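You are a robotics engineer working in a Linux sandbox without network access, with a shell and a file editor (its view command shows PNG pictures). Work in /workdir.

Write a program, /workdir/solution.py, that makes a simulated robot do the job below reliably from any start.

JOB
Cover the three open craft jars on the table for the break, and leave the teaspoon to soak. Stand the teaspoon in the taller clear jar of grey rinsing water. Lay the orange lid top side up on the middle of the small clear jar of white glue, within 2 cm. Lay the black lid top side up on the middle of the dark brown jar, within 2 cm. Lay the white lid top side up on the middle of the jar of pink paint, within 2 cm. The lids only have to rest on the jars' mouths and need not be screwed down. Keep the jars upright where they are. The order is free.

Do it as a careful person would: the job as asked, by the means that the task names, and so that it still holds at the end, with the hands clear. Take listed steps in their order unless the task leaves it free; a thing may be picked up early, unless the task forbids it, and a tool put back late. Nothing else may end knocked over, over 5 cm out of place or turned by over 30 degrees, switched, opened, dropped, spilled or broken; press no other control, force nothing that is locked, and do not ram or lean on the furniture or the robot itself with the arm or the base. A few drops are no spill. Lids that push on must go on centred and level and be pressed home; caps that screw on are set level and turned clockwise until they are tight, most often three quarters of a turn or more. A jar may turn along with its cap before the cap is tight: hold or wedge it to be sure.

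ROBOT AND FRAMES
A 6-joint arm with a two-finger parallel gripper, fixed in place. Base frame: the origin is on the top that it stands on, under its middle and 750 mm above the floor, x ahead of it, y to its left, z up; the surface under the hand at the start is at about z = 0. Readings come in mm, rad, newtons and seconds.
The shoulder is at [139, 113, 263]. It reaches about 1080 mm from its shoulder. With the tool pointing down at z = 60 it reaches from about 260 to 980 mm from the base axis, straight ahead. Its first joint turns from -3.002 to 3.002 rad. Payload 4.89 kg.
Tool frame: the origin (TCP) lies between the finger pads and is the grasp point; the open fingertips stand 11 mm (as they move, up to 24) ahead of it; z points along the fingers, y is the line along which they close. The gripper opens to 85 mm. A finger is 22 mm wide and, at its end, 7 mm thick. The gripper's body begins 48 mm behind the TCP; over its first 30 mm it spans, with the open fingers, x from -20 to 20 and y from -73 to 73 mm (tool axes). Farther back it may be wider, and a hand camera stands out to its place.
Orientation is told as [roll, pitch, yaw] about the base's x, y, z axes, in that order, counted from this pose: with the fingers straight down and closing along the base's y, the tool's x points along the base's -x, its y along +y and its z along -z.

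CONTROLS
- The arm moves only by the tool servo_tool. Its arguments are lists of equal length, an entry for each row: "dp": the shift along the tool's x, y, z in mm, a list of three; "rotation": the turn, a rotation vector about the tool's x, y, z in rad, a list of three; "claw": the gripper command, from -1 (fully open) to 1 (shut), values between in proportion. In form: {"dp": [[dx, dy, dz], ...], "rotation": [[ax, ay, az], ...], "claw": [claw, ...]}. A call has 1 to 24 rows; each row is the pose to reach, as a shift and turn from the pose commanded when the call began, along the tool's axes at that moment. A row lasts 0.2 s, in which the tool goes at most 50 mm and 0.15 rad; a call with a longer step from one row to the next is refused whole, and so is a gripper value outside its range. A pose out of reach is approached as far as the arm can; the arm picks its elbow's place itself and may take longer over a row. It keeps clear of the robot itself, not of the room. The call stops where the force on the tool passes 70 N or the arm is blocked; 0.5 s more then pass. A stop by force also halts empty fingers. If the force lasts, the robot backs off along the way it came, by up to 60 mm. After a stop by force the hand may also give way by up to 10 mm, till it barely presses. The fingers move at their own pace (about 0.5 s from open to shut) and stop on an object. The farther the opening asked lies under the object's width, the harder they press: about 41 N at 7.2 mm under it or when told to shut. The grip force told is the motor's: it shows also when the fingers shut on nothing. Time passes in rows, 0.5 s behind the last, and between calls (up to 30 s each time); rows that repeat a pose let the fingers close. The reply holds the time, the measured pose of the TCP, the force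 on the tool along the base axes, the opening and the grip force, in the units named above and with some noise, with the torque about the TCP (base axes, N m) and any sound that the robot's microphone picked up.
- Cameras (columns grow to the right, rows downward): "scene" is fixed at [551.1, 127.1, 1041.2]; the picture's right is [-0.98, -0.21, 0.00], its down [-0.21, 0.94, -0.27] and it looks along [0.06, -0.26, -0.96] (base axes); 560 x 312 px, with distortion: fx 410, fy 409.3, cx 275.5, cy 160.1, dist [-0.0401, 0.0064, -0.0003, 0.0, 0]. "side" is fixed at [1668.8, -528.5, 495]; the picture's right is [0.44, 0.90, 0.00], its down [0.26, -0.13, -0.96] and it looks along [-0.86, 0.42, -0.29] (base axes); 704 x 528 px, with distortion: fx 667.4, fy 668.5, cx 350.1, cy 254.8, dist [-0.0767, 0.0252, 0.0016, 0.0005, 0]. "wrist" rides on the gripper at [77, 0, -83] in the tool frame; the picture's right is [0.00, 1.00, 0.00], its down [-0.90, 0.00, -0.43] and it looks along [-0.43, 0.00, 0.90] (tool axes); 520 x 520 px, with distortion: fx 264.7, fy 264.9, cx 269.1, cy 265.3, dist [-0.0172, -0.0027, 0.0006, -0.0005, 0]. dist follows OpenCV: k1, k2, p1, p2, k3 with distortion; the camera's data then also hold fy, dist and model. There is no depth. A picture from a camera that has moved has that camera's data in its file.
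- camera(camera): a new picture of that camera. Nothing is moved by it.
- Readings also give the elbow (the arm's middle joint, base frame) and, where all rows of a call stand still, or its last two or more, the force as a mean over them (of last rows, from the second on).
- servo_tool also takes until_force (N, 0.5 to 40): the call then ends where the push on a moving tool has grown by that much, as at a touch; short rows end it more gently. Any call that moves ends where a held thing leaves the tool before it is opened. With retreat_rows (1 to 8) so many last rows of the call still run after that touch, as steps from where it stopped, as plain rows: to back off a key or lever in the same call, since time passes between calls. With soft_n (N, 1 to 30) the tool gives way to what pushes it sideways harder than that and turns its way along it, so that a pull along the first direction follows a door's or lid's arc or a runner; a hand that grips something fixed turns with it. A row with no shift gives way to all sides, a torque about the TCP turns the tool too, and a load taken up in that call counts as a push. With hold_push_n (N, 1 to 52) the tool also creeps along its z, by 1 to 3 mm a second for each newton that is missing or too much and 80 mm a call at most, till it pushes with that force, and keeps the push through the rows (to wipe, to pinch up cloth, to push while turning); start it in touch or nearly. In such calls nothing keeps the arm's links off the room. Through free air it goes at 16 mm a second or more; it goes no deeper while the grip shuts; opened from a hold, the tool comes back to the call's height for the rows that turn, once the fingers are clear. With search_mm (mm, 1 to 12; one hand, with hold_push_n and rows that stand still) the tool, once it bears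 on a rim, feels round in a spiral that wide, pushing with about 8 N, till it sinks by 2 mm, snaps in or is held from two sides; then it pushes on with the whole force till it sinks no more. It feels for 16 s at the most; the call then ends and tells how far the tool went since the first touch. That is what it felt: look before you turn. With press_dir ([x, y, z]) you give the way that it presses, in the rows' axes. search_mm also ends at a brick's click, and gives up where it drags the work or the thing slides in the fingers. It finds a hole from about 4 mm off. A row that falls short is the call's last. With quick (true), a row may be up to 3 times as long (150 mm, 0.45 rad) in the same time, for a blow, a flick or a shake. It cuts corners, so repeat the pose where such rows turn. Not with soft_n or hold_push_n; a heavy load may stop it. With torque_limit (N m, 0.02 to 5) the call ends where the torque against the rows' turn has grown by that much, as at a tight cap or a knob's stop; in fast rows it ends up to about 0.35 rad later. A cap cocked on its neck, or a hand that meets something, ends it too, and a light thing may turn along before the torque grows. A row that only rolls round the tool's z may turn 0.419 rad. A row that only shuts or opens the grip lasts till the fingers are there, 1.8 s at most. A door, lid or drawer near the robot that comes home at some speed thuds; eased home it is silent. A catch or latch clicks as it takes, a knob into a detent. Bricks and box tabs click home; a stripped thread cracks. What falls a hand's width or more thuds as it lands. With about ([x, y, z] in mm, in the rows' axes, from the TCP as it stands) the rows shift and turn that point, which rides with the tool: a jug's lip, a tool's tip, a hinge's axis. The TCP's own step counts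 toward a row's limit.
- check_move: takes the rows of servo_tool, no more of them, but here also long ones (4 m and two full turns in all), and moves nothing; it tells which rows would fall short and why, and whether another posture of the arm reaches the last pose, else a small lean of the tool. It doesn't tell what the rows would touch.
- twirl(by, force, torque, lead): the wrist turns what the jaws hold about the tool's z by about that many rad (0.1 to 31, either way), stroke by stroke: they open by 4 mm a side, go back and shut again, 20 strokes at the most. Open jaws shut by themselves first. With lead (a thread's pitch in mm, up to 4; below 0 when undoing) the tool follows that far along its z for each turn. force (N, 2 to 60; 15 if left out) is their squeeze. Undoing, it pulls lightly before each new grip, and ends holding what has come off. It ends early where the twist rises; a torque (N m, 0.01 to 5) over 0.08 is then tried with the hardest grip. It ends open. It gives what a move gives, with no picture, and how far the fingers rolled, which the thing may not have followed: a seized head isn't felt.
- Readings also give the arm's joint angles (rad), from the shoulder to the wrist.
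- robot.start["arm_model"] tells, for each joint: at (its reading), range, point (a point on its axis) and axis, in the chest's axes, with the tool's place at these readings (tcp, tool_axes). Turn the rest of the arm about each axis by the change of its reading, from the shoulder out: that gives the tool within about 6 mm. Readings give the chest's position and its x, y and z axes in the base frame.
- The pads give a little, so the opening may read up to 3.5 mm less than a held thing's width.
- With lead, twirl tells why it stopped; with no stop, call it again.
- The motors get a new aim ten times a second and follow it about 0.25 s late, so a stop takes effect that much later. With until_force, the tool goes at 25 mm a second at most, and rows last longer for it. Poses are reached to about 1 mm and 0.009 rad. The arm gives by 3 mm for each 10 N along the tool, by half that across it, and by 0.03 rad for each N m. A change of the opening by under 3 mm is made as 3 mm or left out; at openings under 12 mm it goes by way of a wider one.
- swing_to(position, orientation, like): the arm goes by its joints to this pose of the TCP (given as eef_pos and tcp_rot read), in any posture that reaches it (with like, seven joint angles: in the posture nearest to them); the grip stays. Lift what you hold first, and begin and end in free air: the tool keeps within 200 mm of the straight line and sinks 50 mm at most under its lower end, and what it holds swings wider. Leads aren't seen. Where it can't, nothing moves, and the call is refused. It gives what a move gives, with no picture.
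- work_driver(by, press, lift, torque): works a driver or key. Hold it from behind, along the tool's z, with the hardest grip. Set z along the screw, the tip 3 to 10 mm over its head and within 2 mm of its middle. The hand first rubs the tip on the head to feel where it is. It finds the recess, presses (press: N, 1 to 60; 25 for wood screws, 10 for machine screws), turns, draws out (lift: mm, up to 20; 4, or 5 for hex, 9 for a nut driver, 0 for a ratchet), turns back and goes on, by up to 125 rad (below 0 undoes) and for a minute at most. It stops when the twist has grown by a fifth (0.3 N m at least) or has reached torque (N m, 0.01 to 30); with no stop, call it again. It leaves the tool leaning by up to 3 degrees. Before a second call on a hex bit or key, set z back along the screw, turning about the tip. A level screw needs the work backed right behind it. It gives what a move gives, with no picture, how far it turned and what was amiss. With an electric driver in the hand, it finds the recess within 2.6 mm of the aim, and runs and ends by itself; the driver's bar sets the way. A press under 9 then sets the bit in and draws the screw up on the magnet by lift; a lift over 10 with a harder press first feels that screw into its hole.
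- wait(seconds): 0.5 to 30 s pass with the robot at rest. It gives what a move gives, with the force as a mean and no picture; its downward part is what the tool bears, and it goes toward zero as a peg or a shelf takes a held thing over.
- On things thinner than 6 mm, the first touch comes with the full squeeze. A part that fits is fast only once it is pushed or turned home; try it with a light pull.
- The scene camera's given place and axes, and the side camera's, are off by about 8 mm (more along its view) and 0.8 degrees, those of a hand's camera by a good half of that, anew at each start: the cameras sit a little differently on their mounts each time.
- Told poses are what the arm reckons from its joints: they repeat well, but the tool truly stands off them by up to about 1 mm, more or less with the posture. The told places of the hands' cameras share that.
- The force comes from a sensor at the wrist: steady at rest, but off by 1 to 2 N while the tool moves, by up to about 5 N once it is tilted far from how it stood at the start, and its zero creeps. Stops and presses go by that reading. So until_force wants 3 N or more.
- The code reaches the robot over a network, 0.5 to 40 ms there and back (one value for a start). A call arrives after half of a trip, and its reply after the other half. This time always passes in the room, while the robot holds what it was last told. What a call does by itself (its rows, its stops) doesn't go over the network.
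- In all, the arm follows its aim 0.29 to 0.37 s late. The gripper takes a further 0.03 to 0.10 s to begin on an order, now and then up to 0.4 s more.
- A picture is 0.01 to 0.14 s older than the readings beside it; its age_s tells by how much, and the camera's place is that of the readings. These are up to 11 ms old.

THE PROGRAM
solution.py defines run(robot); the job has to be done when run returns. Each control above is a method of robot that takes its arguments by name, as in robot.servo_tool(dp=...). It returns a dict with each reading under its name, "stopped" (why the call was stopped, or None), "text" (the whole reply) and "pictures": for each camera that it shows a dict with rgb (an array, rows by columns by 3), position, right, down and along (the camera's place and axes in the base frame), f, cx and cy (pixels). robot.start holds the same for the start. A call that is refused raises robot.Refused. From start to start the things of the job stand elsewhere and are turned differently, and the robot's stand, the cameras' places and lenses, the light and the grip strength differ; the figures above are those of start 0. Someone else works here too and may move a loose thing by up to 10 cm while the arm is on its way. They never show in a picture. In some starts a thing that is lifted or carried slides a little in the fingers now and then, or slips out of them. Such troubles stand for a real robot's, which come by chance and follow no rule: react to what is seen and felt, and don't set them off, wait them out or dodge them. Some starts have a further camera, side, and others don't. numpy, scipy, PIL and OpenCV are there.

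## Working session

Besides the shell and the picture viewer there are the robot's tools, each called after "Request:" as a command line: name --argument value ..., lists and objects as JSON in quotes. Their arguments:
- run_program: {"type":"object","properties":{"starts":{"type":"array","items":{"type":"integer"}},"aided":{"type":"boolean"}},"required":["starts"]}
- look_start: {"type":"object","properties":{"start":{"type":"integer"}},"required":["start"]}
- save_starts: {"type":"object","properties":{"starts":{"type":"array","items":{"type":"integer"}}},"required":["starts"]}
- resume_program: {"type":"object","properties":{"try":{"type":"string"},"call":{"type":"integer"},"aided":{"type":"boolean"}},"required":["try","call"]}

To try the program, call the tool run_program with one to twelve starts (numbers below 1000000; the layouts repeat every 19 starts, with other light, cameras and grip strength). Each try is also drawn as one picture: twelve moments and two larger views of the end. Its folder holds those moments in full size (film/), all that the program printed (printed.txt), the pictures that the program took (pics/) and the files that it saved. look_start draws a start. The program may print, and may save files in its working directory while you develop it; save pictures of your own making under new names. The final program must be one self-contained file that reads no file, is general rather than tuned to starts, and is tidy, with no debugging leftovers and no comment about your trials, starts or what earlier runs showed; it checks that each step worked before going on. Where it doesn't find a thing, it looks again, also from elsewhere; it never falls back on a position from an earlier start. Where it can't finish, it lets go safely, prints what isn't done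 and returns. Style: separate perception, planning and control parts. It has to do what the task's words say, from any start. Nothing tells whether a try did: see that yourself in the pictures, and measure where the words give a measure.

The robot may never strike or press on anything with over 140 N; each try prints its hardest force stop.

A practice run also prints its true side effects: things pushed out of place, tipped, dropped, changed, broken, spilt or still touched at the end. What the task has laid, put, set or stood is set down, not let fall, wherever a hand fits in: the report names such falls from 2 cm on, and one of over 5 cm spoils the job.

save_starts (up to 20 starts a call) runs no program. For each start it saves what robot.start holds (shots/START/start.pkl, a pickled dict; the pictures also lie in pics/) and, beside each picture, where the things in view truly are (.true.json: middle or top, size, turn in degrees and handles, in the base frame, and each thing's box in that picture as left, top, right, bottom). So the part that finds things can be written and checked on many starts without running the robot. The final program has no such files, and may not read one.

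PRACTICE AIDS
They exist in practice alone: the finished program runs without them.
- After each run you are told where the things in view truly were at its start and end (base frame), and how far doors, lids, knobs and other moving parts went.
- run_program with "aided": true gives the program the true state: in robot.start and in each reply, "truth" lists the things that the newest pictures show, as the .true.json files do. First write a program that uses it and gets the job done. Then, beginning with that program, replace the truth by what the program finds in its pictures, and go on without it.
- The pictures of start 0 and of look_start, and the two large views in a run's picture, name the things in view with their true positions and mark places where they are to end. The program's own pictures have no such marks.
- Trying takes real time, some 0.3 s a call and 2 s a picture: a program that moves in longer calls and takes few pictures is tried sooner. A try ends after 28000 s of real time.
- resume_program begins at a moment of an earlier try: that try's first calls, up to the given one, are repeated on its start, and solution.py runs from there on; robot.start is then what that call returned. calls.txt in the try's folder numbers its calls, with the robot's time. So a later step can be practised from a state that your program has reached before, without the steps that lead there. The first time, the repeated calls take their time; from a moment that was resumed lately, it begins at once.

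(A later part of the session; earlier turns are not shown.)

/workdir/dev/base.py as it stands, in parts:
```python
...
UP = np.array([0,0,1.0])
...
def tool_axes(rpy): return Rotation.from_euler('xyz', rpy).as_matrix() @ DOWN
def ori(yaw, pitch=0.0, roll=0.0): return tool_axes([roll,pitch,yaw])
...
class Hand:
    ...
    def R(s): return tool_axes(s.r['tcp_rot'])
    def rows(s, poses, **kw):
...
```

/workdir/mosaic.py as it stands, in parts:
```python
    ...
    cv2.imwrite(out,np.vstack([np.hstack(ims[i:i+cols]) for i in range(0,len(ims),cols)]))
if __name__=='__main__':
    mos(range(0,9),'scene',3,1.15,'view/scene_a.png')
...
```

```bash
cd /workdir/runs/002_start0; ls . pics | head -70 | tr '\n' ' '; cut -c1-330 printed.txt | head -120
```

```text
.: calls.txt film film.png pics printed.txt shots.pkl solution.py  pics: 000_scene.json 000_scene.png 000_side.json 000_side.png 000_wrist.json 000_wrist.png 001_wrist.json 001_wrist.png 003_wrist.json 003_wrist.png 007_wrist.json 007_wrist.png 010_wrist.json 010_wrist.png 012_wrist.json 012_wrist.png 014_wrist.json 014_wrist.png 017_wrist.json 017_wrist.png 019_wrist.json 019_wrist.png 021_wrist.json 021_wrist.png 024_wrist.json 024_wrist.png 027_wrist.json 027_wrist.png 035_wrist.json 035_wrist.png 042_wrist.json 042_wrist.png 049_wrist.json 049_wrist.png 055_scene.json 055_scene.png 059_wrist.json 059_wrist.png 062_wrist.json 062_wrist.png 064_wrist.json 064_wrist.png 066_wrist.json 066_wrist.png 068_wrist.json 068_wrist.png 071_wrist.json 071_wrist.png 072_side.json 072_side.png 075_wrist.json 075_wrist.png 076_side.json 076_side.png 077_scene.json 077_scene.png 081_wrist.json 081_wrist.png 084_wrist.json 084_wrist.png ['stopped', 'text', 't', 'eef_pos', 'tcp_rot', 'wrist_force', 'wrist_torque', 'grip_width', 'grasp_force',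 'joint angles', 'elbow', 'chest position', 'chest axes', 'truth', 'pictures', 'arm_model']
dict_keys(['stopped', 'text', 'taken', 'truth', 'pictures'])
taken
survey t 1.8 [600.3, -59.9, 299.9] [-0.002, 0.004, 0.001] F [-0.1, -1.3, 0.0] w 85.1 0.1 None pics []
t: 1.8
eef_pos: [600.3, -59.9, 299.9]
tcp_rot: [-0.002, 0.004, 0.001]
wrist_force: [-0.1, -1.3, 0.0]
wrist_torque: [0.17, -0.05, -0.01]
grip_width: 85.1
grasp_force: 0.1
joint angles: [-0.358, 0.147, 0.0, 1.792, 1.937, 1.574, -0.361]
elbow: [121.1, -14.7, 683.0]
joints allow a turn about the tool's z of: [3.316, -2.618]
chest position: [0.1, 0.0, 263.0]
chest axes: [[1.0, 0.0001, 0.0], [-0.0001, 1.0, 0.0], [0.0, 0.0, 1.0]]
{'stopped': None, 'text': "would fall short: row 1 (row 1: the arm would meet the robot's body; short by 99.0 mm and 0.0 rad; another posture of the arm reaches the last pose)", 'would fall short': "row 1 (row 1: the arm would meet the robot's body; short by 99.0 mm and 0.0 rad; another posture of the arm reaches the last pose)"
{'stopped': None, 'text': 'would fall short: row 1 (row 1: joint 3 at its end (1 is at the shoulder); short by 132.0 mm and 0.0 rad; no clear posture reaches the last pose from here)', 'would fall short': 'row 1 (row 1: joint 3 at its end (1 is at the shoulder); short by 132.0 mm and 0.0 rad; no clear posture reaches the last po
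glue jar t 3.8 [491.0, -61.2, 130.0] [0.0, -0.002, 0.002] F [0.2, -0.1, 0.3] w 85.1 0.0 None pics []
pink paint jar t 5.6 [670.6, -119.2, 129.8] [-0.002, 0.002, 0.001] F [0.4, -0.5, 0.1] w 85.1 0.0 None pics []
resin jar t 7.1 [729.3, -25.8, 130.9] [0.005, -0.005, 0.002] F [0.3, -1.1, 0.2] w 85.1 0.1 None pics []
water jar t 9.2 [657.6, -237.0, 130.6] [0.002, -0.002, -0.007] F [0.3, -0.2, 0.0] w 85.1 0.0 None pics []
glue jar lid t 11.7 [689.5, 70.5, 128.9] [-0.005, 0.002, 0.0] F [-0.1, 0.0, 0.1] w 85.1 0.1 None pics []
resin jar lid t 13.4 [529.9, 69.1, 129.9] [-0.002, -0.002, 0.0] F [0.2, -0.5, -0.6] w 85.1 0.1 None pics []
pink paint jar lid t 15.9 [820.1, 80.0, 128.9] [0.005, 0.005, 0.0] F [-0.1, -0.8, 0.3] w 85.1 0.2 None pics []
teaspoon t 17.4 [941.3, 56.3, 131.3] [0.0, 0.0, 0.0] F [-0.1, -0.2, -0.4] w 85.1 0.0 None pics []
grip 0 t 22.1 [560.0, -121.5, 128.5] [0.002, -0.003, 0.0] F [0.2, 0.0, -0.4] w 0.0 33.2 None pics []
stopped stopped in row 8: the force on the tool changed by as much as was asked; the commanded pose now lies on the row's line, as far along as the tool got
touch t 25.5 [560.4, -120.3, 23.7] [0.001, -0.003, 0.0] F [0.1, -0.6, 1.2] w 0.0 33.3 stopped in row 8: the force on the tool changed by as much as was asked; the commanded pose now lies on the row's line, as far along as the tool got pics []
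t: 25.5
eef_pos: [560.4, -120.3, 23.7]
tcp_rot: [0.001, -0.003, 0.0]
wrist_force: [0.1, -0.6, 1.2]
wrist_torque: [0.08, 0.02, 0.01]
grip_width: 0.0
grasp_force: 33.3
joint angles: [-0.501, 0.571, 0.0, 2.133, 2.705, 1.569, -0.501]
elbow: [264.9, -104.0, 620.9]
joints allow a turn about the tool's z of: [3.491, -2.443]
chest position: [0.1, 0.0, 263.0]
chest axes: [[1.0, 0.0, 0.0], [0.0, 1.0, 0.0], [0.0, 0.0, 1.0]]
stopped in row 8: the force on the tool changed by as much as was asked; the commanded pose now lies on the row's line, as far along as the tool got
rest t 26.5 [560.4, -120.2, 23.7] [0.001, -0.003, 0.0] F [0.0, -0.5, 1.0] w 0.0 33.1 None pics []
grip 30 t 29.2 [559.7, -119.6, 129.7] [-0.004, 0.0, 0.0] F [0.4, -0.1, -0.1] w 29.9 0.1 None pics []
stopped stopped in row 8: the force on the tool changed by as much as was asked; the commanded pose now lies on the row's line, as far along as the tool got
touch t 32.7 [560.0, -119.9, 23.2] [-0.002, 0.002, 0.0] F [0.2, -0.3, 1.2] w 29.9 0.1 stopped in row 8: the force on the tool changed by as much as was asked; the commanded pose now lies on the row's line, as far along as the tool got pics []
t: 32.7
eef_pos: [560.0, -119.9, 23.2]
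tcp_rot: [-0.002, 0.002, 0.0]
wrist_force: [0.2, -0.3, 1.2]
wrist_torque: [0.02, 0.02, 0.01]
grip_width: 29.9
grasp_force: 0.1
joint angles: [-0.497, 0.572, 0.0, 2.131, 2.704, 1.573, -0.497]
elbow: [266.1, -104.0, 620.0]
joints allow a turn about the tool's z of: [3.491, -2.443]
chest position: [0.1, 0.0, 263.0]
chest axes: [[1.0, 0.0, 0.0], [0.0, 1.0, 0.0], [0.0, 0.0, 1.0]]
stopped in row 8: the force on the tool changed by as much as was asked; the commanded pose now lies on the row's line, as far along as the tool got
rest t 33.7 [560.0, -119.9, 23.2] [-0.002, 0.0, 0.0] F [0.5, -0.1, 1.1] w 29.9 0.0 None pics []
grip 63 t 36.4 [559.7, -119.7, 130.1] [-0.004, 0.0, 0.0] F [0.1, 0.1, -0.5] w 62.7 0.1 None pics []
stopped stopped in row 11: the force on the tool changed by as much as was asked; the commanded pose now lies on the row's line, as far along as the tool got
touch t 40.3 [560.6, -120.0, 18.0] [-0.002, 0.0, 0.0] F [0.4, -1.1, 1.4] w 62.7 0.0 stopped in row 11: the force on the tool changed by as much as was asked; the commanded pose now lies on the row's line, as far along as the tool got pics []
t: 40.3
eef_pos: [560.6, -120.0, 18.0]
tcp_rot: [-0.002, 0.0, 0.0]
wrist_force: [0.4, -1.1, 1.4]
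wrist_torque: [0.12, 0.03, 0.01]
grip_width: 62.7
grasp_force: 0.0
joint angles: [-0.497, 0.586, 0.0, 2.129, 2.716, 1.573, -0.497]
elbow: [270.1, -105.9, 616.7]
joints allow a turn about the tool's z of: [3.491, -2.443]
chest position: [0.1, 0.0, 263.0]
chest axes: [[1.0, 0.0, 0.0], [0.0, 1.0, 0.0], [0.0, 0.0, 1.0]]
stopped in row 11: the force on the tool changed by as much as was asked; the commanded pose now lies on the row's line, as far along as the tool got
rest t 41.4 [560.6, -120.0, 18.0] [-0.002, 0.0, 0.0] F [-0.1, -1.0, 1.1] w 62.7 0.0 None pics []
grip 85 t 44.0 [559.5, -119.5, 130.1] [-0.004, 0.0, 0.0] F [0.5, -0.5, -0.5] w 84.7 0.0 None pics []
stopped stopped in row 15: the force on the tool changed by as much as was asked; the commanded pose now lies on the row's line, as far along as the tool got
touch t 48.9 [560.2, -119.8, 10.4] [-0.002, 0.0, 0.0] F [0.2, -0.6, 1.4] w 84.7 0.0 stopped in row 15: the force on the tool changed by as much as was asked; the commanded pose now lies on the row's line, as far along as the tool got pics []
t: 48.9
eef_pos: [560.2, -119.8, 10.4]
tcp_rot: [-0.002, 0.0, 0.0]
wrist_force: [0.2, -0.6, 1.4]
wrist_torque: [0.05, 0.05, 0.02]
grip_width: 84.7
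grasp_force: 0.0
joint angles: [-0.497, 0.604, 0.0, 2.131, 2.735, 1.573, -0.497]
elbow: [276.0, -108.9, 612.9]
joints allow a turn about the tool's z of: [3.491, -2.443]
chest position: [0.1, 0.0, 263.0]
chest axes: [[1.0, 0.0, 0.0], [0.0, 1.0, 0.0], [0.0, 0.0, 1.0]]
stopped in row 15: the force on the tool changed by as much as was asked; the commanded pose now lies on the row's line, as far along as the tool got
rest t 49.9 [560.2, -119.8, 10.4] [-0.002, 0.0, 0.0] F [0.0, -0.5, 1.3] w 84.7 0.3 None pics []
at lid t 55.7 [670.6, 69.6, 21.2] [0.0, 0.002, 0.0] F [0.5, -0.1, 0.3] w 84.7 0.0 None pics []
gripped t 57.0 [670.6, 69.6, 21.4] [0.0, 0.002, 0.0] F [0.6, 0.5, 0.7] w 63.6 41.0 None pics []
lifted t 58.3 [668.8, 70.6, 109.4] [0.0, 0.002, 0.0] F [-0.1, -0.4, -0.5] w 63.6 40.7 None pics []
over t 61.5 [471.8, -61.1, 85.3] [0.0, 0.002, 0.0] F [0.8, -0.2, 0.6] w 63.6 41.2 None pics []
stopped stopped in row 10: the force on the tool changed by as much as was asked; the commanded pose now lies on the row's line, as far along as the tool got
down t 64.1 [471.3, -61.1, 68.7] [0.0, 0.004, 0.0] F [0.6, -0.1, 0.5] w 63.6 41.0 stopped in row 10: the force on the tool changed by as much as was asked; the commanded pose now lies on the row's line, as far along as the tool got pics []
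open t 65.4 [470.5, -61.3, 68.7] [0.0, 0.004, 0.0] F [0.8, -0.1, 0.5] w 85.1 0.3 None pics []
[{'name': 'glue jar lid', 'centre': [471.0, -61.0, 50.0], 'size': [63.0, 63.0, 14.0], 'yaw': 90.0, 'tilt': 0, 'foot_top_z': [43.0, 57.0]}, {'name': 'glue jar', 'centre': [471.0, -61.0, 25.0], 'size': [58.0, 58.0, 50.0], 'yaw': 20.0, 'tilt': 0, 'foot_top_z': [0.0, 50.0]}]
at lid t 70.9 [510.6, 70.0, 21.0] [-0.003, -0.004, 0.0] F [0.4, -0.3, 0.0] w 85.1 0.1 None pics []
gripped t 72.2 [510.4, 70.0, 20.9] [-0.003, -0.004, 0.0] F [0.4, -0.3, 0.4] w 63.6 40.9 None pics []
lifted t 73.5 [509.9, 70.1, 110.1] [-0.003, -0.004, 0.0] F [0.8, -0.2, -0.7] w 63.6 40.4 None pics []
over t 77.1 [714.4, -26.6, 85.2] [-0.003, -0.006, -0.002] F [1.1, -0.9, 0.5] w 63.6 40.9 None pics []
stopped stopped in row 10: the force on the tool changed by as much as was asked; the commanded pose now lies on the row's line, as far along as the tool got
down t 79.7 [714.5, -26.1, 70.5] [-0.003, -0.004, 0.0] F [0.9, -0.2, 1.3] w 63.6 40.9 stopped in row 10: the force on the tool changed by as much as was asked; the commanded pose now lies on the row's line, as far along as the tool got pics []
open t 81.0 [714.5, -26.1, 70.5] [-0.003, -0.004, 0.0] F [0.9, 0.0, 0.7] w 85.1 0.1 None pics []
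[{'name': 'resin jar lid', 'centre': [715.0, -28.0, 53.0], 'size': [63.0, 63.0, 14.0], 'yaw': 90.0, 'tilt': 15, 'foot_top_z': [35.0, 70.0]}, {'name': 'resin jar', 'centre': [710.0, -26.0, 25.0], 'size': [58.0, 58.0, 50.0], 'yaw': -23.0, 'tilt': 0, 'foot_top_z': [0.0, 50.0]}]
at lid t 86.3 [800.5, 79.4, 21.0] [0.002, 0.004, 0.0] F [0.1, -0.2, 0.7] w 85.1 0.0 None pics []
gripped t 87.6 [800.5, 79.4, 21.1] [0.002, 0.004, 0.0] F [0.0, 0.0, 0.6] w 63.6 40.5 None pics []
lifted t 88.9 [799.2, 80.3, 109.7] [0.003, 0.004, 0.0] F [0.4, -0.1, -0.7] w 63.6 41.3 None pics []
over t 92.1 [659.9, -119.4, 85.2] [0.003, 0.001, 0.0] F [0.6, -0.1, 0.3] w 63.6 41.2 None pics []
stopped stopped in row 9: the force on the tool changed by as much as was asked; the commanded pose now lies on the row's line, as far along as the tool got
down t 94.5 [660.3, -119.6, 71.0] [0.003, 0.003, 0.0] F [0.0, 0.4, 0.6] w 63.6 40.6 stopped in row 9: the force on the tool changed by as much as was asked; the commanded pose now lies on the row's line, as far along as the tool got pics []
open t 95.8 [660.3, -119.6, 70.9] [0.003, 0.003, 0.0] F [0.1, 0.0, -0.1] w 85.1 0.0 None pics []
[{'name': 'pink paint jar lid', 'centre': [663.0, -123.0, 52.0], 'size': [63.0, 63.0, 14.0], 'yaw': 87.0, 'tilt': 22, 'foot_top_z': [31.0, 73.0]}, {'name': 'pink paint jar', 'centre': [650.0, -119.0, 25.0], 'size': [58.0, 58.0, 50.0], 'yaw': 18.0, 'tilt': 0, 'foot_top_z': [0.0, 50.0]}]
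```

View /workdir/runs/002_start0/film.png

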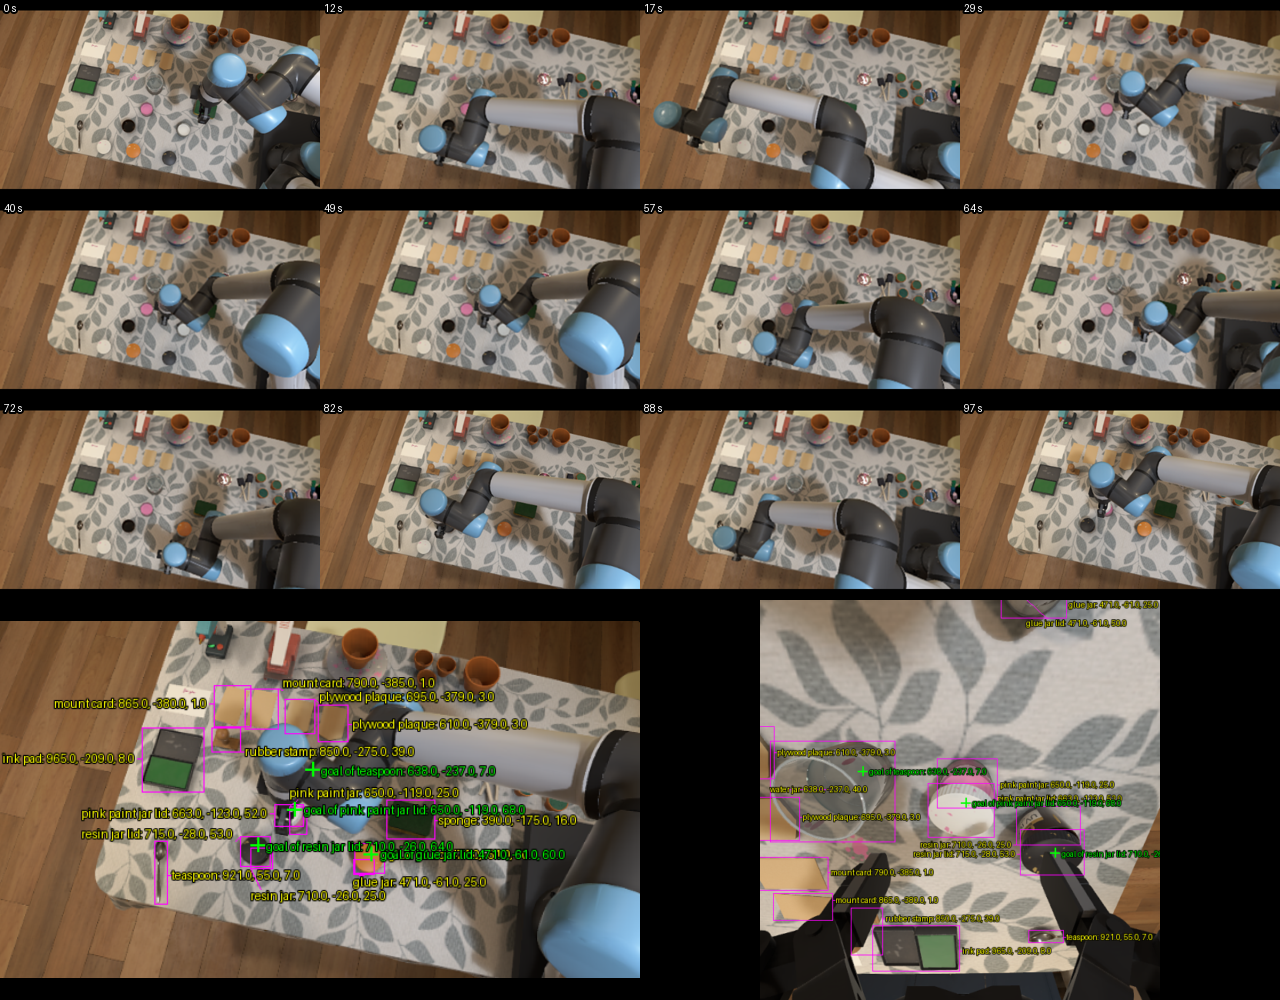

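```bash
cd /workdir; cat > show.py <<'E'
import pickle,sys,cv2,numpy as np
def sheet(ims,cols,out,scale=1.0):
    ims=[cv2.resize(i,None,fx=scale,fy=scale,interpolation=cv2.INTER_AREA if scale<1 else cv2.INTER_CUBIC) for i in ims]
    H=max(i.shape[0] for i in ims);W=max(i.shape[1] for i in ims)
    ims=[np.pad(i,((0,H-i.shape[0]),(0,W-i.shape[1]),(0,0))) for i in ims]
    while len(ims)%cols: ims.append(np.zeros_like(ims[0]))
    cv2.imwrite(out,np.vstack([np.hstack(ims[i:i+cols]) for i in range(0,len(ims),cols)]))
def lab(rgb,t):
    im=np.ascontiguousarray(rgb[:,:,::-1]).copy(); cv2.putText(im,t,(5,16),0,0.55,(0,255,255),1,cv2.LINE_AA); return im
if __name__=='__main__':
    S=pickle.load(open(sys.argv[1]+'/shots.pkl','rb'))
    idx=eval(sys.argv[2])
    sheet([lab(S[i]['pic']['rgb'],f"{i} {S[i]['tag']}") for i in idx],int(sys.argv[3]),'view/s.png',float(sys.argv[4]) if len(sys.argv)>4 else 1)
    if len(sys.argv)>5: print([(i,s['tag']) for i,s in enumerate(S)])
E
python3 show.py runs/002_start0 "[2,3,4,5,6,7,8,9,10]" 3 1 v
```

```text
[(0, 'start'), (1, 'survey'), (2, 'glue jar'), (3, 'pink paint jar'), (4, 'resin jar'), (5, 'water jar'), (6, 'glue jar lid'), (7, 'resin jar lid'), (8, 'pink paint jar lid'), (9, 'teaspoon'), (10, 'grip0'), (11, 'grip30'), (12, 'grip63'), (13, 'grip85'), (14, 'sc'), (15, 'at glue jar lid'), (16, 'held glue jar lid'), (17, 'lifted glue jar lid'), (18, 'near glue jar'), (19, 'over glue jar'), (20, 'down glue jar'), (21, 'side'), (22, 'done glue jar'), (23, 'side'), (24, 'sc'), (25, 'at resin jar lid'), (26, 'held resin jar lid'), (27, 'lifted resin jar lid'), (28, 'near resin jar'), (29, 'over resin jar'), (30, 'down resin jar'), (31, 'side'), (32, 'done resin jar'), (33, 'side'), (34, 'sc'), (35, 'at pink paint jar lid'), (36, 'held pink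 paint jar lid'), (37, 'lifted pink paint jar lid'), (38, 'near pink paint jar'), (39, 'over pink paint jar'), (40, 'down pink paint jar'), (41, 'side'), (42, 'done pink paint jar'), (43, 'side')]
```

View /workdir/view/s.png

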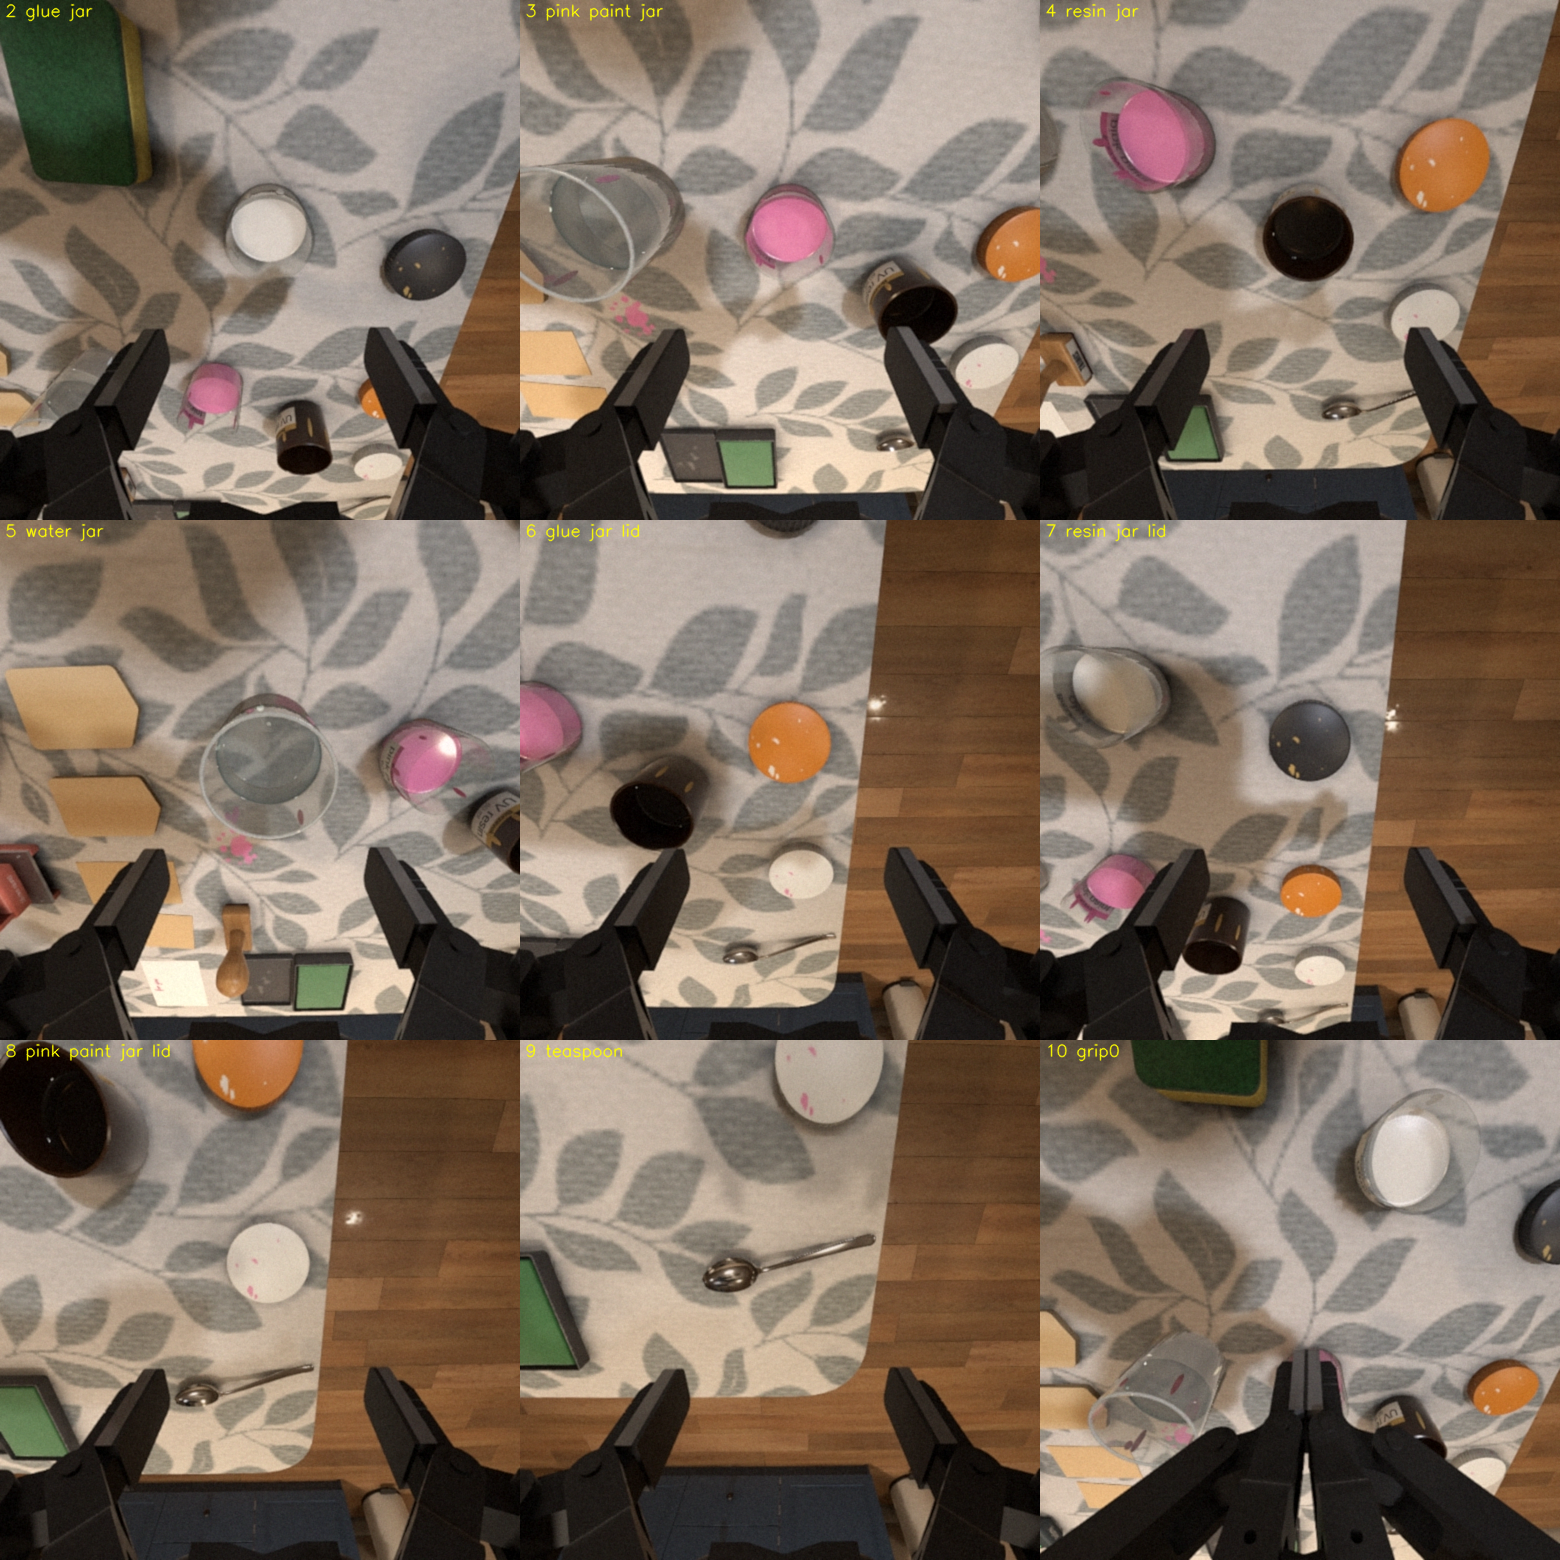

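```bash
cd /workdir; python3 show.py runs/002_start0 "[15,17,18,19,20,27,29,32,37,38,39,42]" 4 0.9
```

```text
(no output)
```

View /workdir/view/s.png

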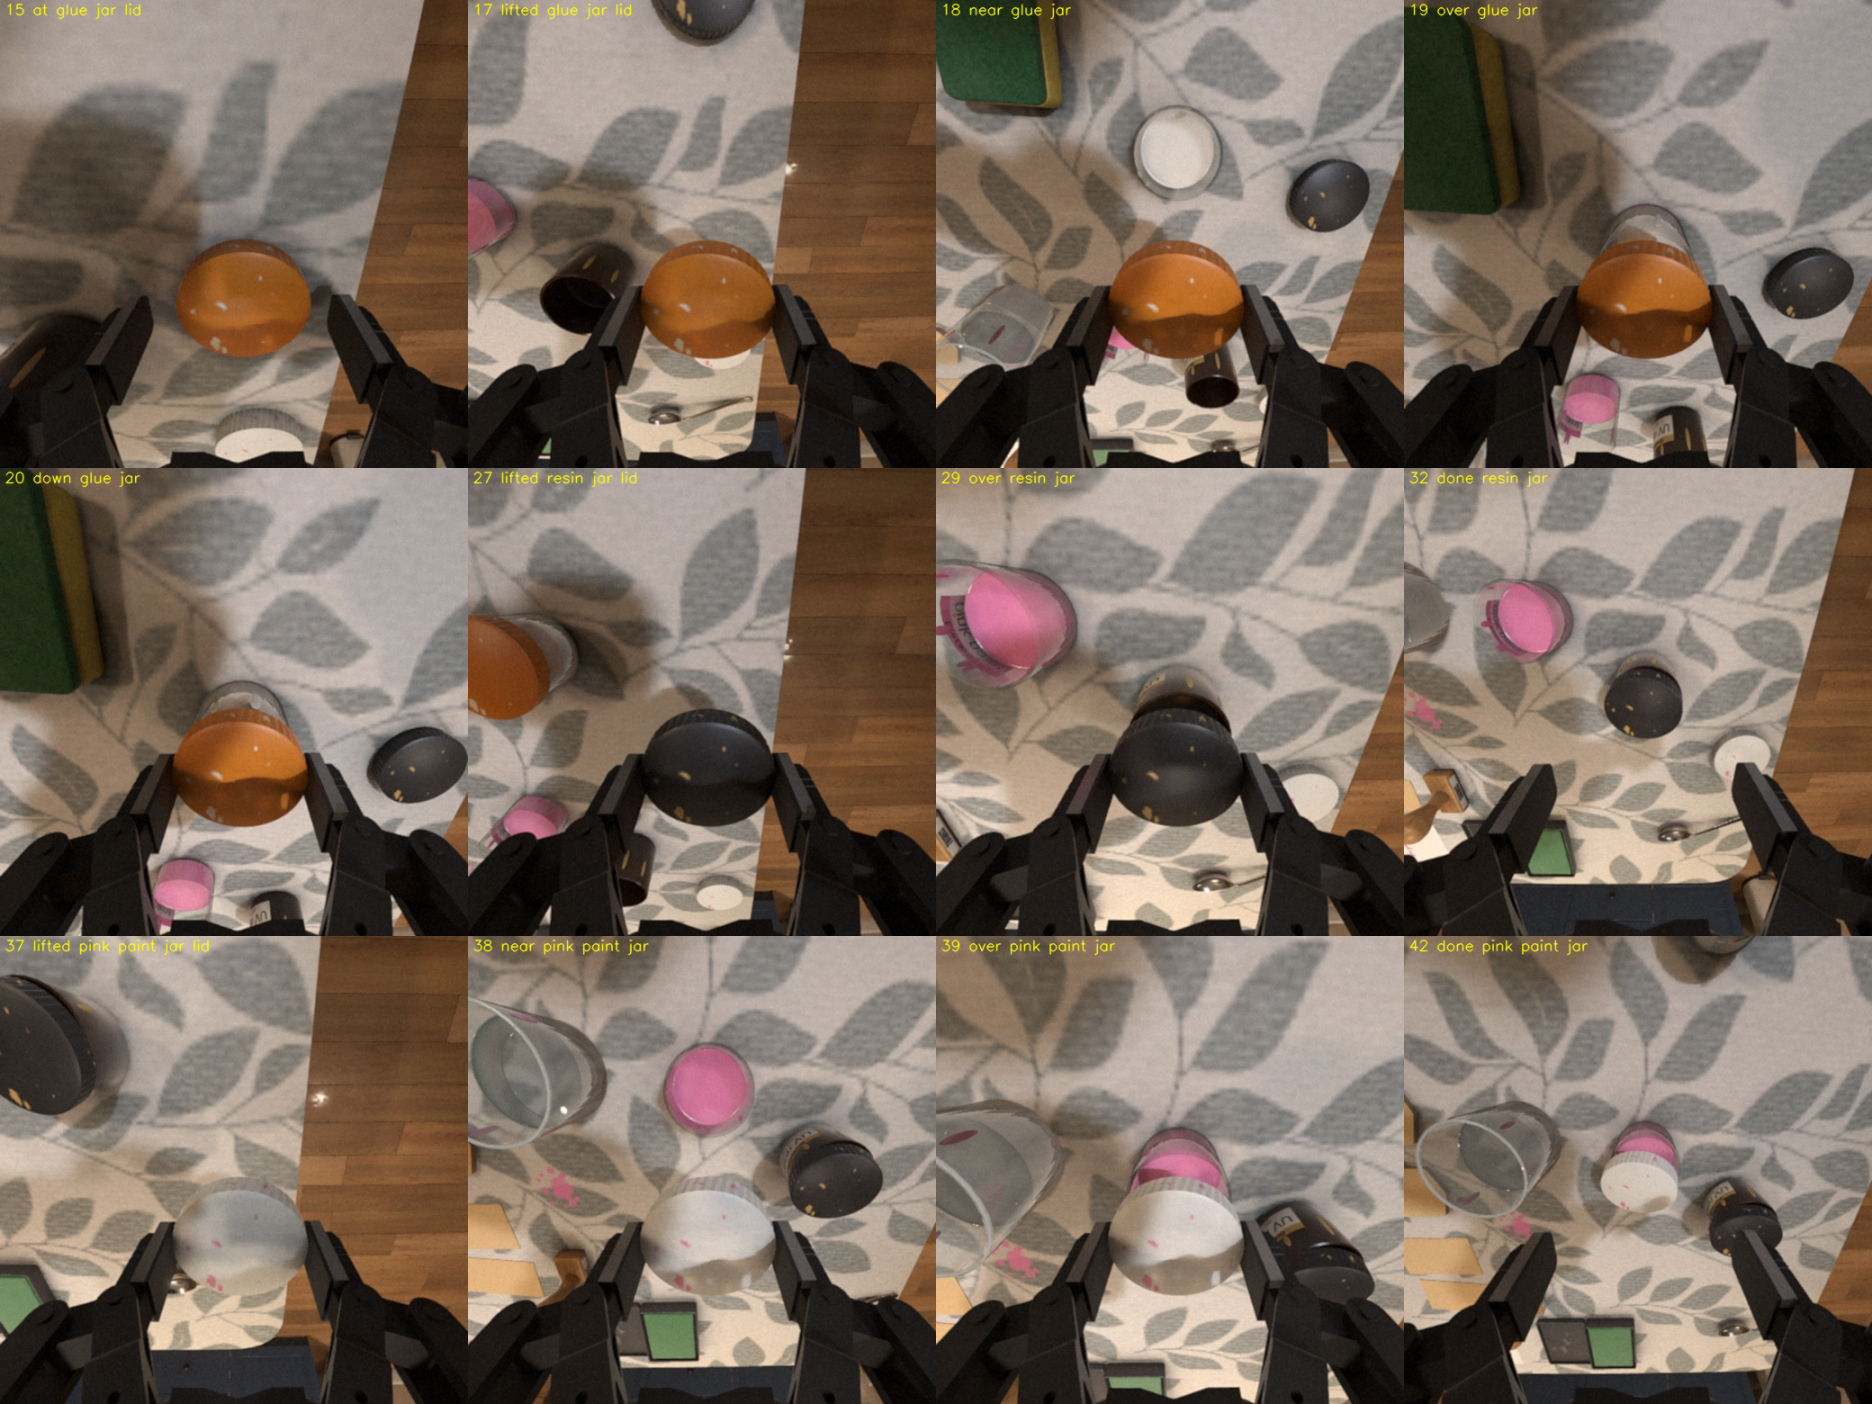

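```bash
cd /workdir; cat > t1.py <<'E'
import sys; sys.path.insert(0,'dev')
from base import *
from show import sheet
import glob
S=pickle.load(open('runs/002_start0/shots.pkl','rb'))
np.set_printoptions(precision=4)
for s in S[:12]:
    if s['cam']!='wrist': continue
    p=s['pic']; R=tool_axes(s['last']['tcp_rot']); C=np.c_[p['right'],p['down'],p['along']]
    print(s['tag'],R.T@(p['position']-s['last']['eef_pos']),(R.T@C).T.ravel(),p['age_s'])
np.set_printoptions(precision=1)
def proj(p,X):
    d=X-p['position']; z=d@p['along']; x=d@p['right']/z; y=d@p['down']/z
    k1,k2,p1,p2,k3=p['dist']; r2=x*x+y*y; k=1+k1*r2+k2*r2*r2
    return np.stack([p['f']*(x*k+2*p1*x*y+p2*(r2+2*x*x))+p['cx'],p['fy']*(y*k+p1*(r2+2*y*y)+2*p2*x*y)+p['cy']],-1)
ims=[]
for s in range(19):
    d=pickle.load(open(f'shots/{s}/start.pkl','rb')); p=d['pictures']['scene']
    aim=p['position']-p['along']*p['position'][2]/p['along'][2]
    T={t['name']:t for f in glob.glob(f'shots/{s}/pics/*.true.json') for t in json.load(open(f))['things']}
    P=np.array([T[n]['centre'] for n in T if 'jar' in n or 'spoon' in n])
    a0=np.arctan2(aim[1],aim[0]-60); u=np.array([np.cos(a0),np.sin(a0),0]); v=np.array([-u[1],u[0],0]); Q=P-[60,0,0]
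    print(s,aim[:2],P.mean(0)[:2],'fwd',(Q@u).min().round(),(Q@u).max().round(),'lat',(Q@v).min().round(),(Q@v).max().round())
    if s in (3,8,10,15,17,13):
        g=np.arange(-400,400,1.5); X=np.stack(np.meshgrid(g,-g),-1); X=np.dstack([X,np.full(X.shape[:2],100.)])
        uv=proj(p,X).astype(np.float32); im=cv2.remap(np.ascontiguousarray(p['rgb'][:,:,::-1]),uv[...,0],uv[...,1],cv2.INTER_CUBIC)
        im=np.clip(im*1.6,0,255).astype(np.uint8)
        for k in range(-300,400,100):
            i=int((k+400)/1.5); cv2.line(im,(i,0),(i,533),(0,255,0) if k else (0,0,255),1); cv2.line(im,(0,i),(533,i),(0,255,0) if k else (0,0,255),1)
        ims.append(im)
sheet(ims,3,'view/s.png')
E
python3 t1.py
```

```text
start [ 77.233    0.7769 -83.2917] [ 0.0013  1.     -0.0004 -0.9013  0.001  -0.4331 -0.4331  0.0009  0.9013] 0.089
survey [ 77.1327   0.9102 -83.2941] [ 0.0016  1.     -0.0007 -0.9013  0.001  -0.4334 -0.4334  0.0014  0.9013] 0.077
glue jar [ 76.8315   0.854  -83.5538] [ 0.0003  1.      0.0001 -0.9019  0.0004 -0.432  -0.432   0.      0.9019] 0.101
pink paint jar [ 76.9657   0.6105 -83.1476] [ 0.0015  1.     -0.0014 -0.9017  0.0007 -0.4322 -0.4322  0.002   0.9017] 0.078
resin jar [ 76.8836   0.971  -83.2816] [-0.0007  1.     -0.0001 -0.902  -0.0006 -0.4318 -0.4318 -0.0003  0.902 ] 0.089
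water jar [ 76.9377   0.5272 -83.4532] [ 0.0007  1.      0.0011 -0.9019  0.0011 -0.432  -0.432  -0.0007  0.9019] 0.076
glue jar lid [ 76.8674   0.8818 -83.6519] [-0.0001  1.     -0.001  -0.9017 -0.0005 -0.4323 -0.4323  0.0007  0.9017] 0.085
resin jar lid [ 76.8328   0.9327 -83.6559] [ 0.      1.     -0.0007 -0.9025 -0.0003 -0.4308 -0.4308  0.0007  0.9025] 0.073
pink paint jar lid [ 77.1185   0.7176 -83.5129] [-0.0002  1.     -0.0014 -0.9016 -0.0007 -0.4324 -0.4324  0.0012  0.9017] 0.083
teaspoon [ 77.1   0.5 -83.4] [ 0.0006  1.      0.0006 -0.9019  0.0008 -0.4319 -0.4319 -0.0002  0.9019] 0.094
grip0 [ 76.9501   0.8669 -83.4297] [-0.      1.      0.0004 -0.902   0.0003 -0.4317 -0.4317 -0.0003  0.902 ] 0.073
grip30 [ 77.       0.4668 -83.3025] [ 0.0003  1.     -0.0019 -0.9024 -0.0006 -0.4309 -0.4309  0.0018  0.9024] 0.073
0 [ 613.5 -156.3] [671.2 -21. ] fwd 412.0 814.0 lat -71.0 287.0
1 [ 580.1 -117.2] [655.9 -12. ] fwd 343.0 884.0 lat -166.0 241.0
2 [ 597.5 -143.3] [621.  -17.4] fwd 312.0 884.0 lat -142.0 268.0
3 [ 354.  -340.9] [ 440.8 -448.1] fwd 310.0 852.0 lat -146.0 93.0
4 [658. -89.] [682.9 -15.4] fwd 299.0 877.0 lat -126.0 188.0
5 [631.4 -81.9] [666. -13.] fwd 299.0 897.0 lat -83.0 184.0
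6 [534.8 -58.8] [642.9 -23.2] fwd 388.0 843.0 lat -193.0 170.0
7 [ 378.  -400.8] [ 453.8 -435.2] fwd 297.0 887.0 lat -107.0 140.0
8 [ 362.3 -359.4] [ 438.1 -460.1] fwd 330.0 844.0 lat -167.0 102.0
9 [ 555.9 -117.4] [682.2 -18.9] fwd 422.0 864.0 lat -142.0 248.0
10 [575.3  -7.2] [673.1  14.1] fwd 358.0 857.0 lat -139.0 90.0
11 [ 21.9 552.8] [  0.8 625.5] fwd 187.0 943.0 lat -178.0 136.0
12 [ 438.  -388.9] [ 433.4 -438.5] fwd 289.0 860.0 lat -221.0 48.0
13 [ 538.9 -170.5] [629.2 -14. ] fwd 274.0 843.0 lat -0.0 307.0
14 [ 508.9 -120.6] [636.5 -18.1] fwd 279.0 848.0 lat -61.0 269.0
15 [440.1  54.2] [611. -23.] fwd 145.0 863.0 lat -309.0 6.0
16 [ 352.  -529.1] [ 451.2 -457.5] fwd 279.0 889.0 lat -167.0 288.0
17 [ 316.5 -357.5] [ 440.  -476.8] fwd 274.0 803.0 lat -119.0 160.0
18 [575.4 -24.7] [639.6   1.9] fwd 268.0 872.0 lat -214.0 115.0
```

View /workdir/view/s.png

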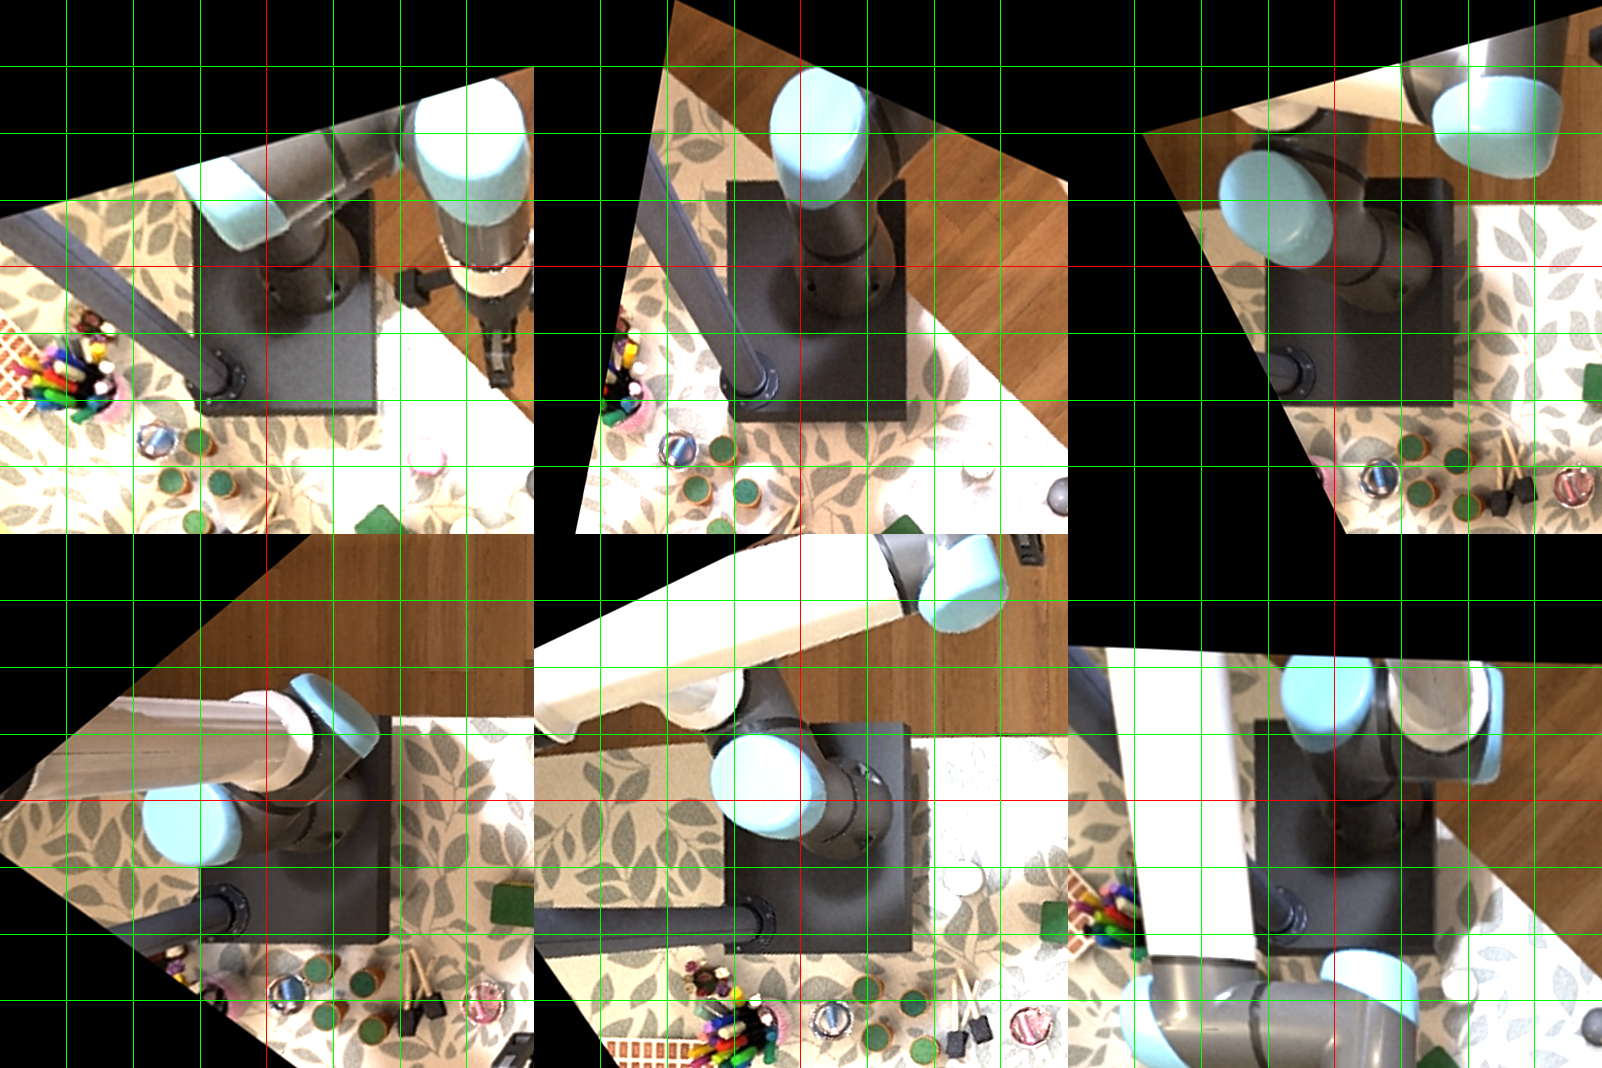

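```bash
cd /workdir/dev; cat > kin.py <<'E'
def unit(v): return v/np.linalg.norm(v,axis=-1,keepdims=True)
def dot(a,b): return np.sum(a*b,axis=-1)
def wrap(a): return (a+np.pi)%(2*np.pi)-np.pi
class Arm:
    def __init__(self, start):
        model = start["arm_model"]
        point, axis = np.array(model["point"]), np.array(model["axis"])
        side = axis[1]
        in_plane = lambda v: np.linalg.norm(v - side * (v @ side))
        self.origin = np.array(start["chest position"]) + point[0]
        self.upper = in_plane(point[3] - point[1])
        self.fore = in_plane(point[4] - point[3])
        self.offset = (point[5] - point[0]) @ side
        self.wrist = abs((point[6] - point[5]) @ axis[5])
        self.hand = (np.array(model["tcp"]) - point[5]) @ axis[6]
        self.limits = np.array(model["range"])[[0, 1, 3, 4, 5, 6]] + [0.06, -0.06]
        self.limits[2, 0] = 0.25
        self.limits[4] = 0.45, np.pi - 0.45
    @staticmethod
    def _plane(turn):
        c, s, zero = np.cos(turn), np.sin(turn), np.zeros_like(turn)
        return np.stack([c, s, zero], -1), np.stack([-s, c, zero], -1)
    def inverse(self, position, axes):
        x, z = axes[..., 0], axes[..., 2]
        w = position - self.hand * z - self.origin
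        span = np.maximum(np.hypot(w[..., 0], w[..., 1]), self.offset)
        turn = np.arctan2(w[..., 1], w[..., 0]) - np.arcsin(self.offset / span)
        ahead, side = self._plane(turn)
        swing = np.arcsin(np.clip(-dot(z, side), -1, 1))
        pitch = np.arctan2(-dot(z, ahead), -z[..., 2])
        link = np.cos(pitch)[..., None] * ahead - np.sin(pitch)[..., None] * UP
        w = w - self.wrist * link
        a, b = dot(w, ahead), w[..., 2]
        elbow = np.arccos(np.clip((a * a + b * b - self.upper ** 2 - self.fore ** 2) / (2 * self.upper * self.fore), -1, 1))
        shoulder = np.arctan2(a, b) - np.arctan2(self.fore * np.sin(elbow), self.upper + self.fore * np.cos(elbow))
        roll = np.arctan2(dot(x, np.cross(link, z)), -dot(x, link))
        q = np.stack([turn, shoulder, elbow, shoulder + elbow - pitch, swing + np.pi / 2, roll], -1)
        return q, np.all((q > self.limits[:, 0]) & (q < self.limits[:, 1]), -1) & (a > 0)
    def forward(self, q):
        turn, shoulder, elbow, bend, swing, roll = (q[..., i, None] for i in range(6))
        ahead, side = self._plane(turn[..., 0])
        lean = lambda angle: np.sin(angle) * ahead + np.cos(angle) * UP
        pitch = shoulder + elbow - bend
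        link = lean(pitch + np.pi / 2)
        z = -np.sin(swing) * lean(pitch) + np.cos(swing) * side
        x = -np.cos(roll) * link + np.sin(roll) * np.cross(link, z)
        at_elbow = self.origin + self.upper * lean(shoulder)
        first = at_elbow + self.fore * lean(shoulder + elbow)
        second = first + self.offset * side
        third = second + self.wrist * link
        return third + self.hand * z, np.stack([x, np.cross(z, x), z], -1), np.stack([at_elbow, first, second, third], -2)
def ease(n):
    t=np.arange(1,n+1)/n
    return t*t*(3-2*t)
def jmove(h,arm,p,R):
    q0,_=arm.inverse(h.p,h.R); q1,ok=arm.inverse(np.array(p,float),R)
    if not ok: print('NOT OK',p,q1); return False
    n=2
    while True:
        P,Q,_=arm.forward(q0+np.r_[0,ease(n)][:,None]*(q1-q0))
        if np.linalg.norm(np.diff(P,axis=0),axis=1).max()<46 and Rotation.from_matrix(np.swapaxes(Q[:-1],1,2)@Q[1:]).magnitude().max()<0.14: break
        n+=1
    h.rows(list(zip(P[1:],Q[1:]))+[(P[-1],Q[-1])])
    return True
E
cat > e2.py <<'E'
def run(robot):
    h=Hand(robot); arm=Arm(robot.start)
    q,ok=arm.inverse(h.p,h.R); print(q,robot.start['joint angles'],arm.forward(q)[0],h.p,vars(arm))
    T={t['name']:t for t in robot.start['truth']}
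    j=np.array(T['glue jar']['centre'],float)
    out=unit((j-arm.origin)*[1,1,0]); az=np.arctan2(out[1],out[0])
    jmove(h,arm,j+out*200+[0,0,150],ori(az))
    def chk(p,R):
        c=robot.check_move(dp=[(h.R.T@(p-h.p)).tolist()],rotation=[Rotation.from_matrix(h.R.T@R).as_rotvec().tolist()],claw=[-1])
        return c['text']
    for z in (66,):
      for yaw in (-120,-90,-60,-30,0,30,60,90,120):
        for tilt in (-45,-30,-15,0,15,30,45):
            R=ori(az+np.radians(yaw),np.radians(tilt)); p=np.r_[j[:2],z]
            q,ok=arm.inverse(p,R); L=arm.forward(q)[2]
            if ok: print(yaw,tilt,q,L[1:].round().tolist(),chk(p,R)[:110])
    for z in (66,150,300):
      for r in (200,230,260,290,320,350,380):
        p=arm.origin*[1,1,0]+out*r+[0,0,z]; R=ori(az); q,ok=arm.inverse(p,R)
        print(z,r,ok,q,chk(p,R)[:110])
    for k in range(6):
        t=np.array([500,-20,200.])+np.random.randn(3)*10; jmove(h,arm,t,ori(0)); e=[h.p-t]
        for i in range(3):
            h.rows([(t,ori(0))]); e.append(h.p-t)
        print(np.array(e).round(1).tolist(),h.r['tcp_rot'])
E
cat base.py kin.py e2.py > ../solution.py
```

```text
(no output)
```

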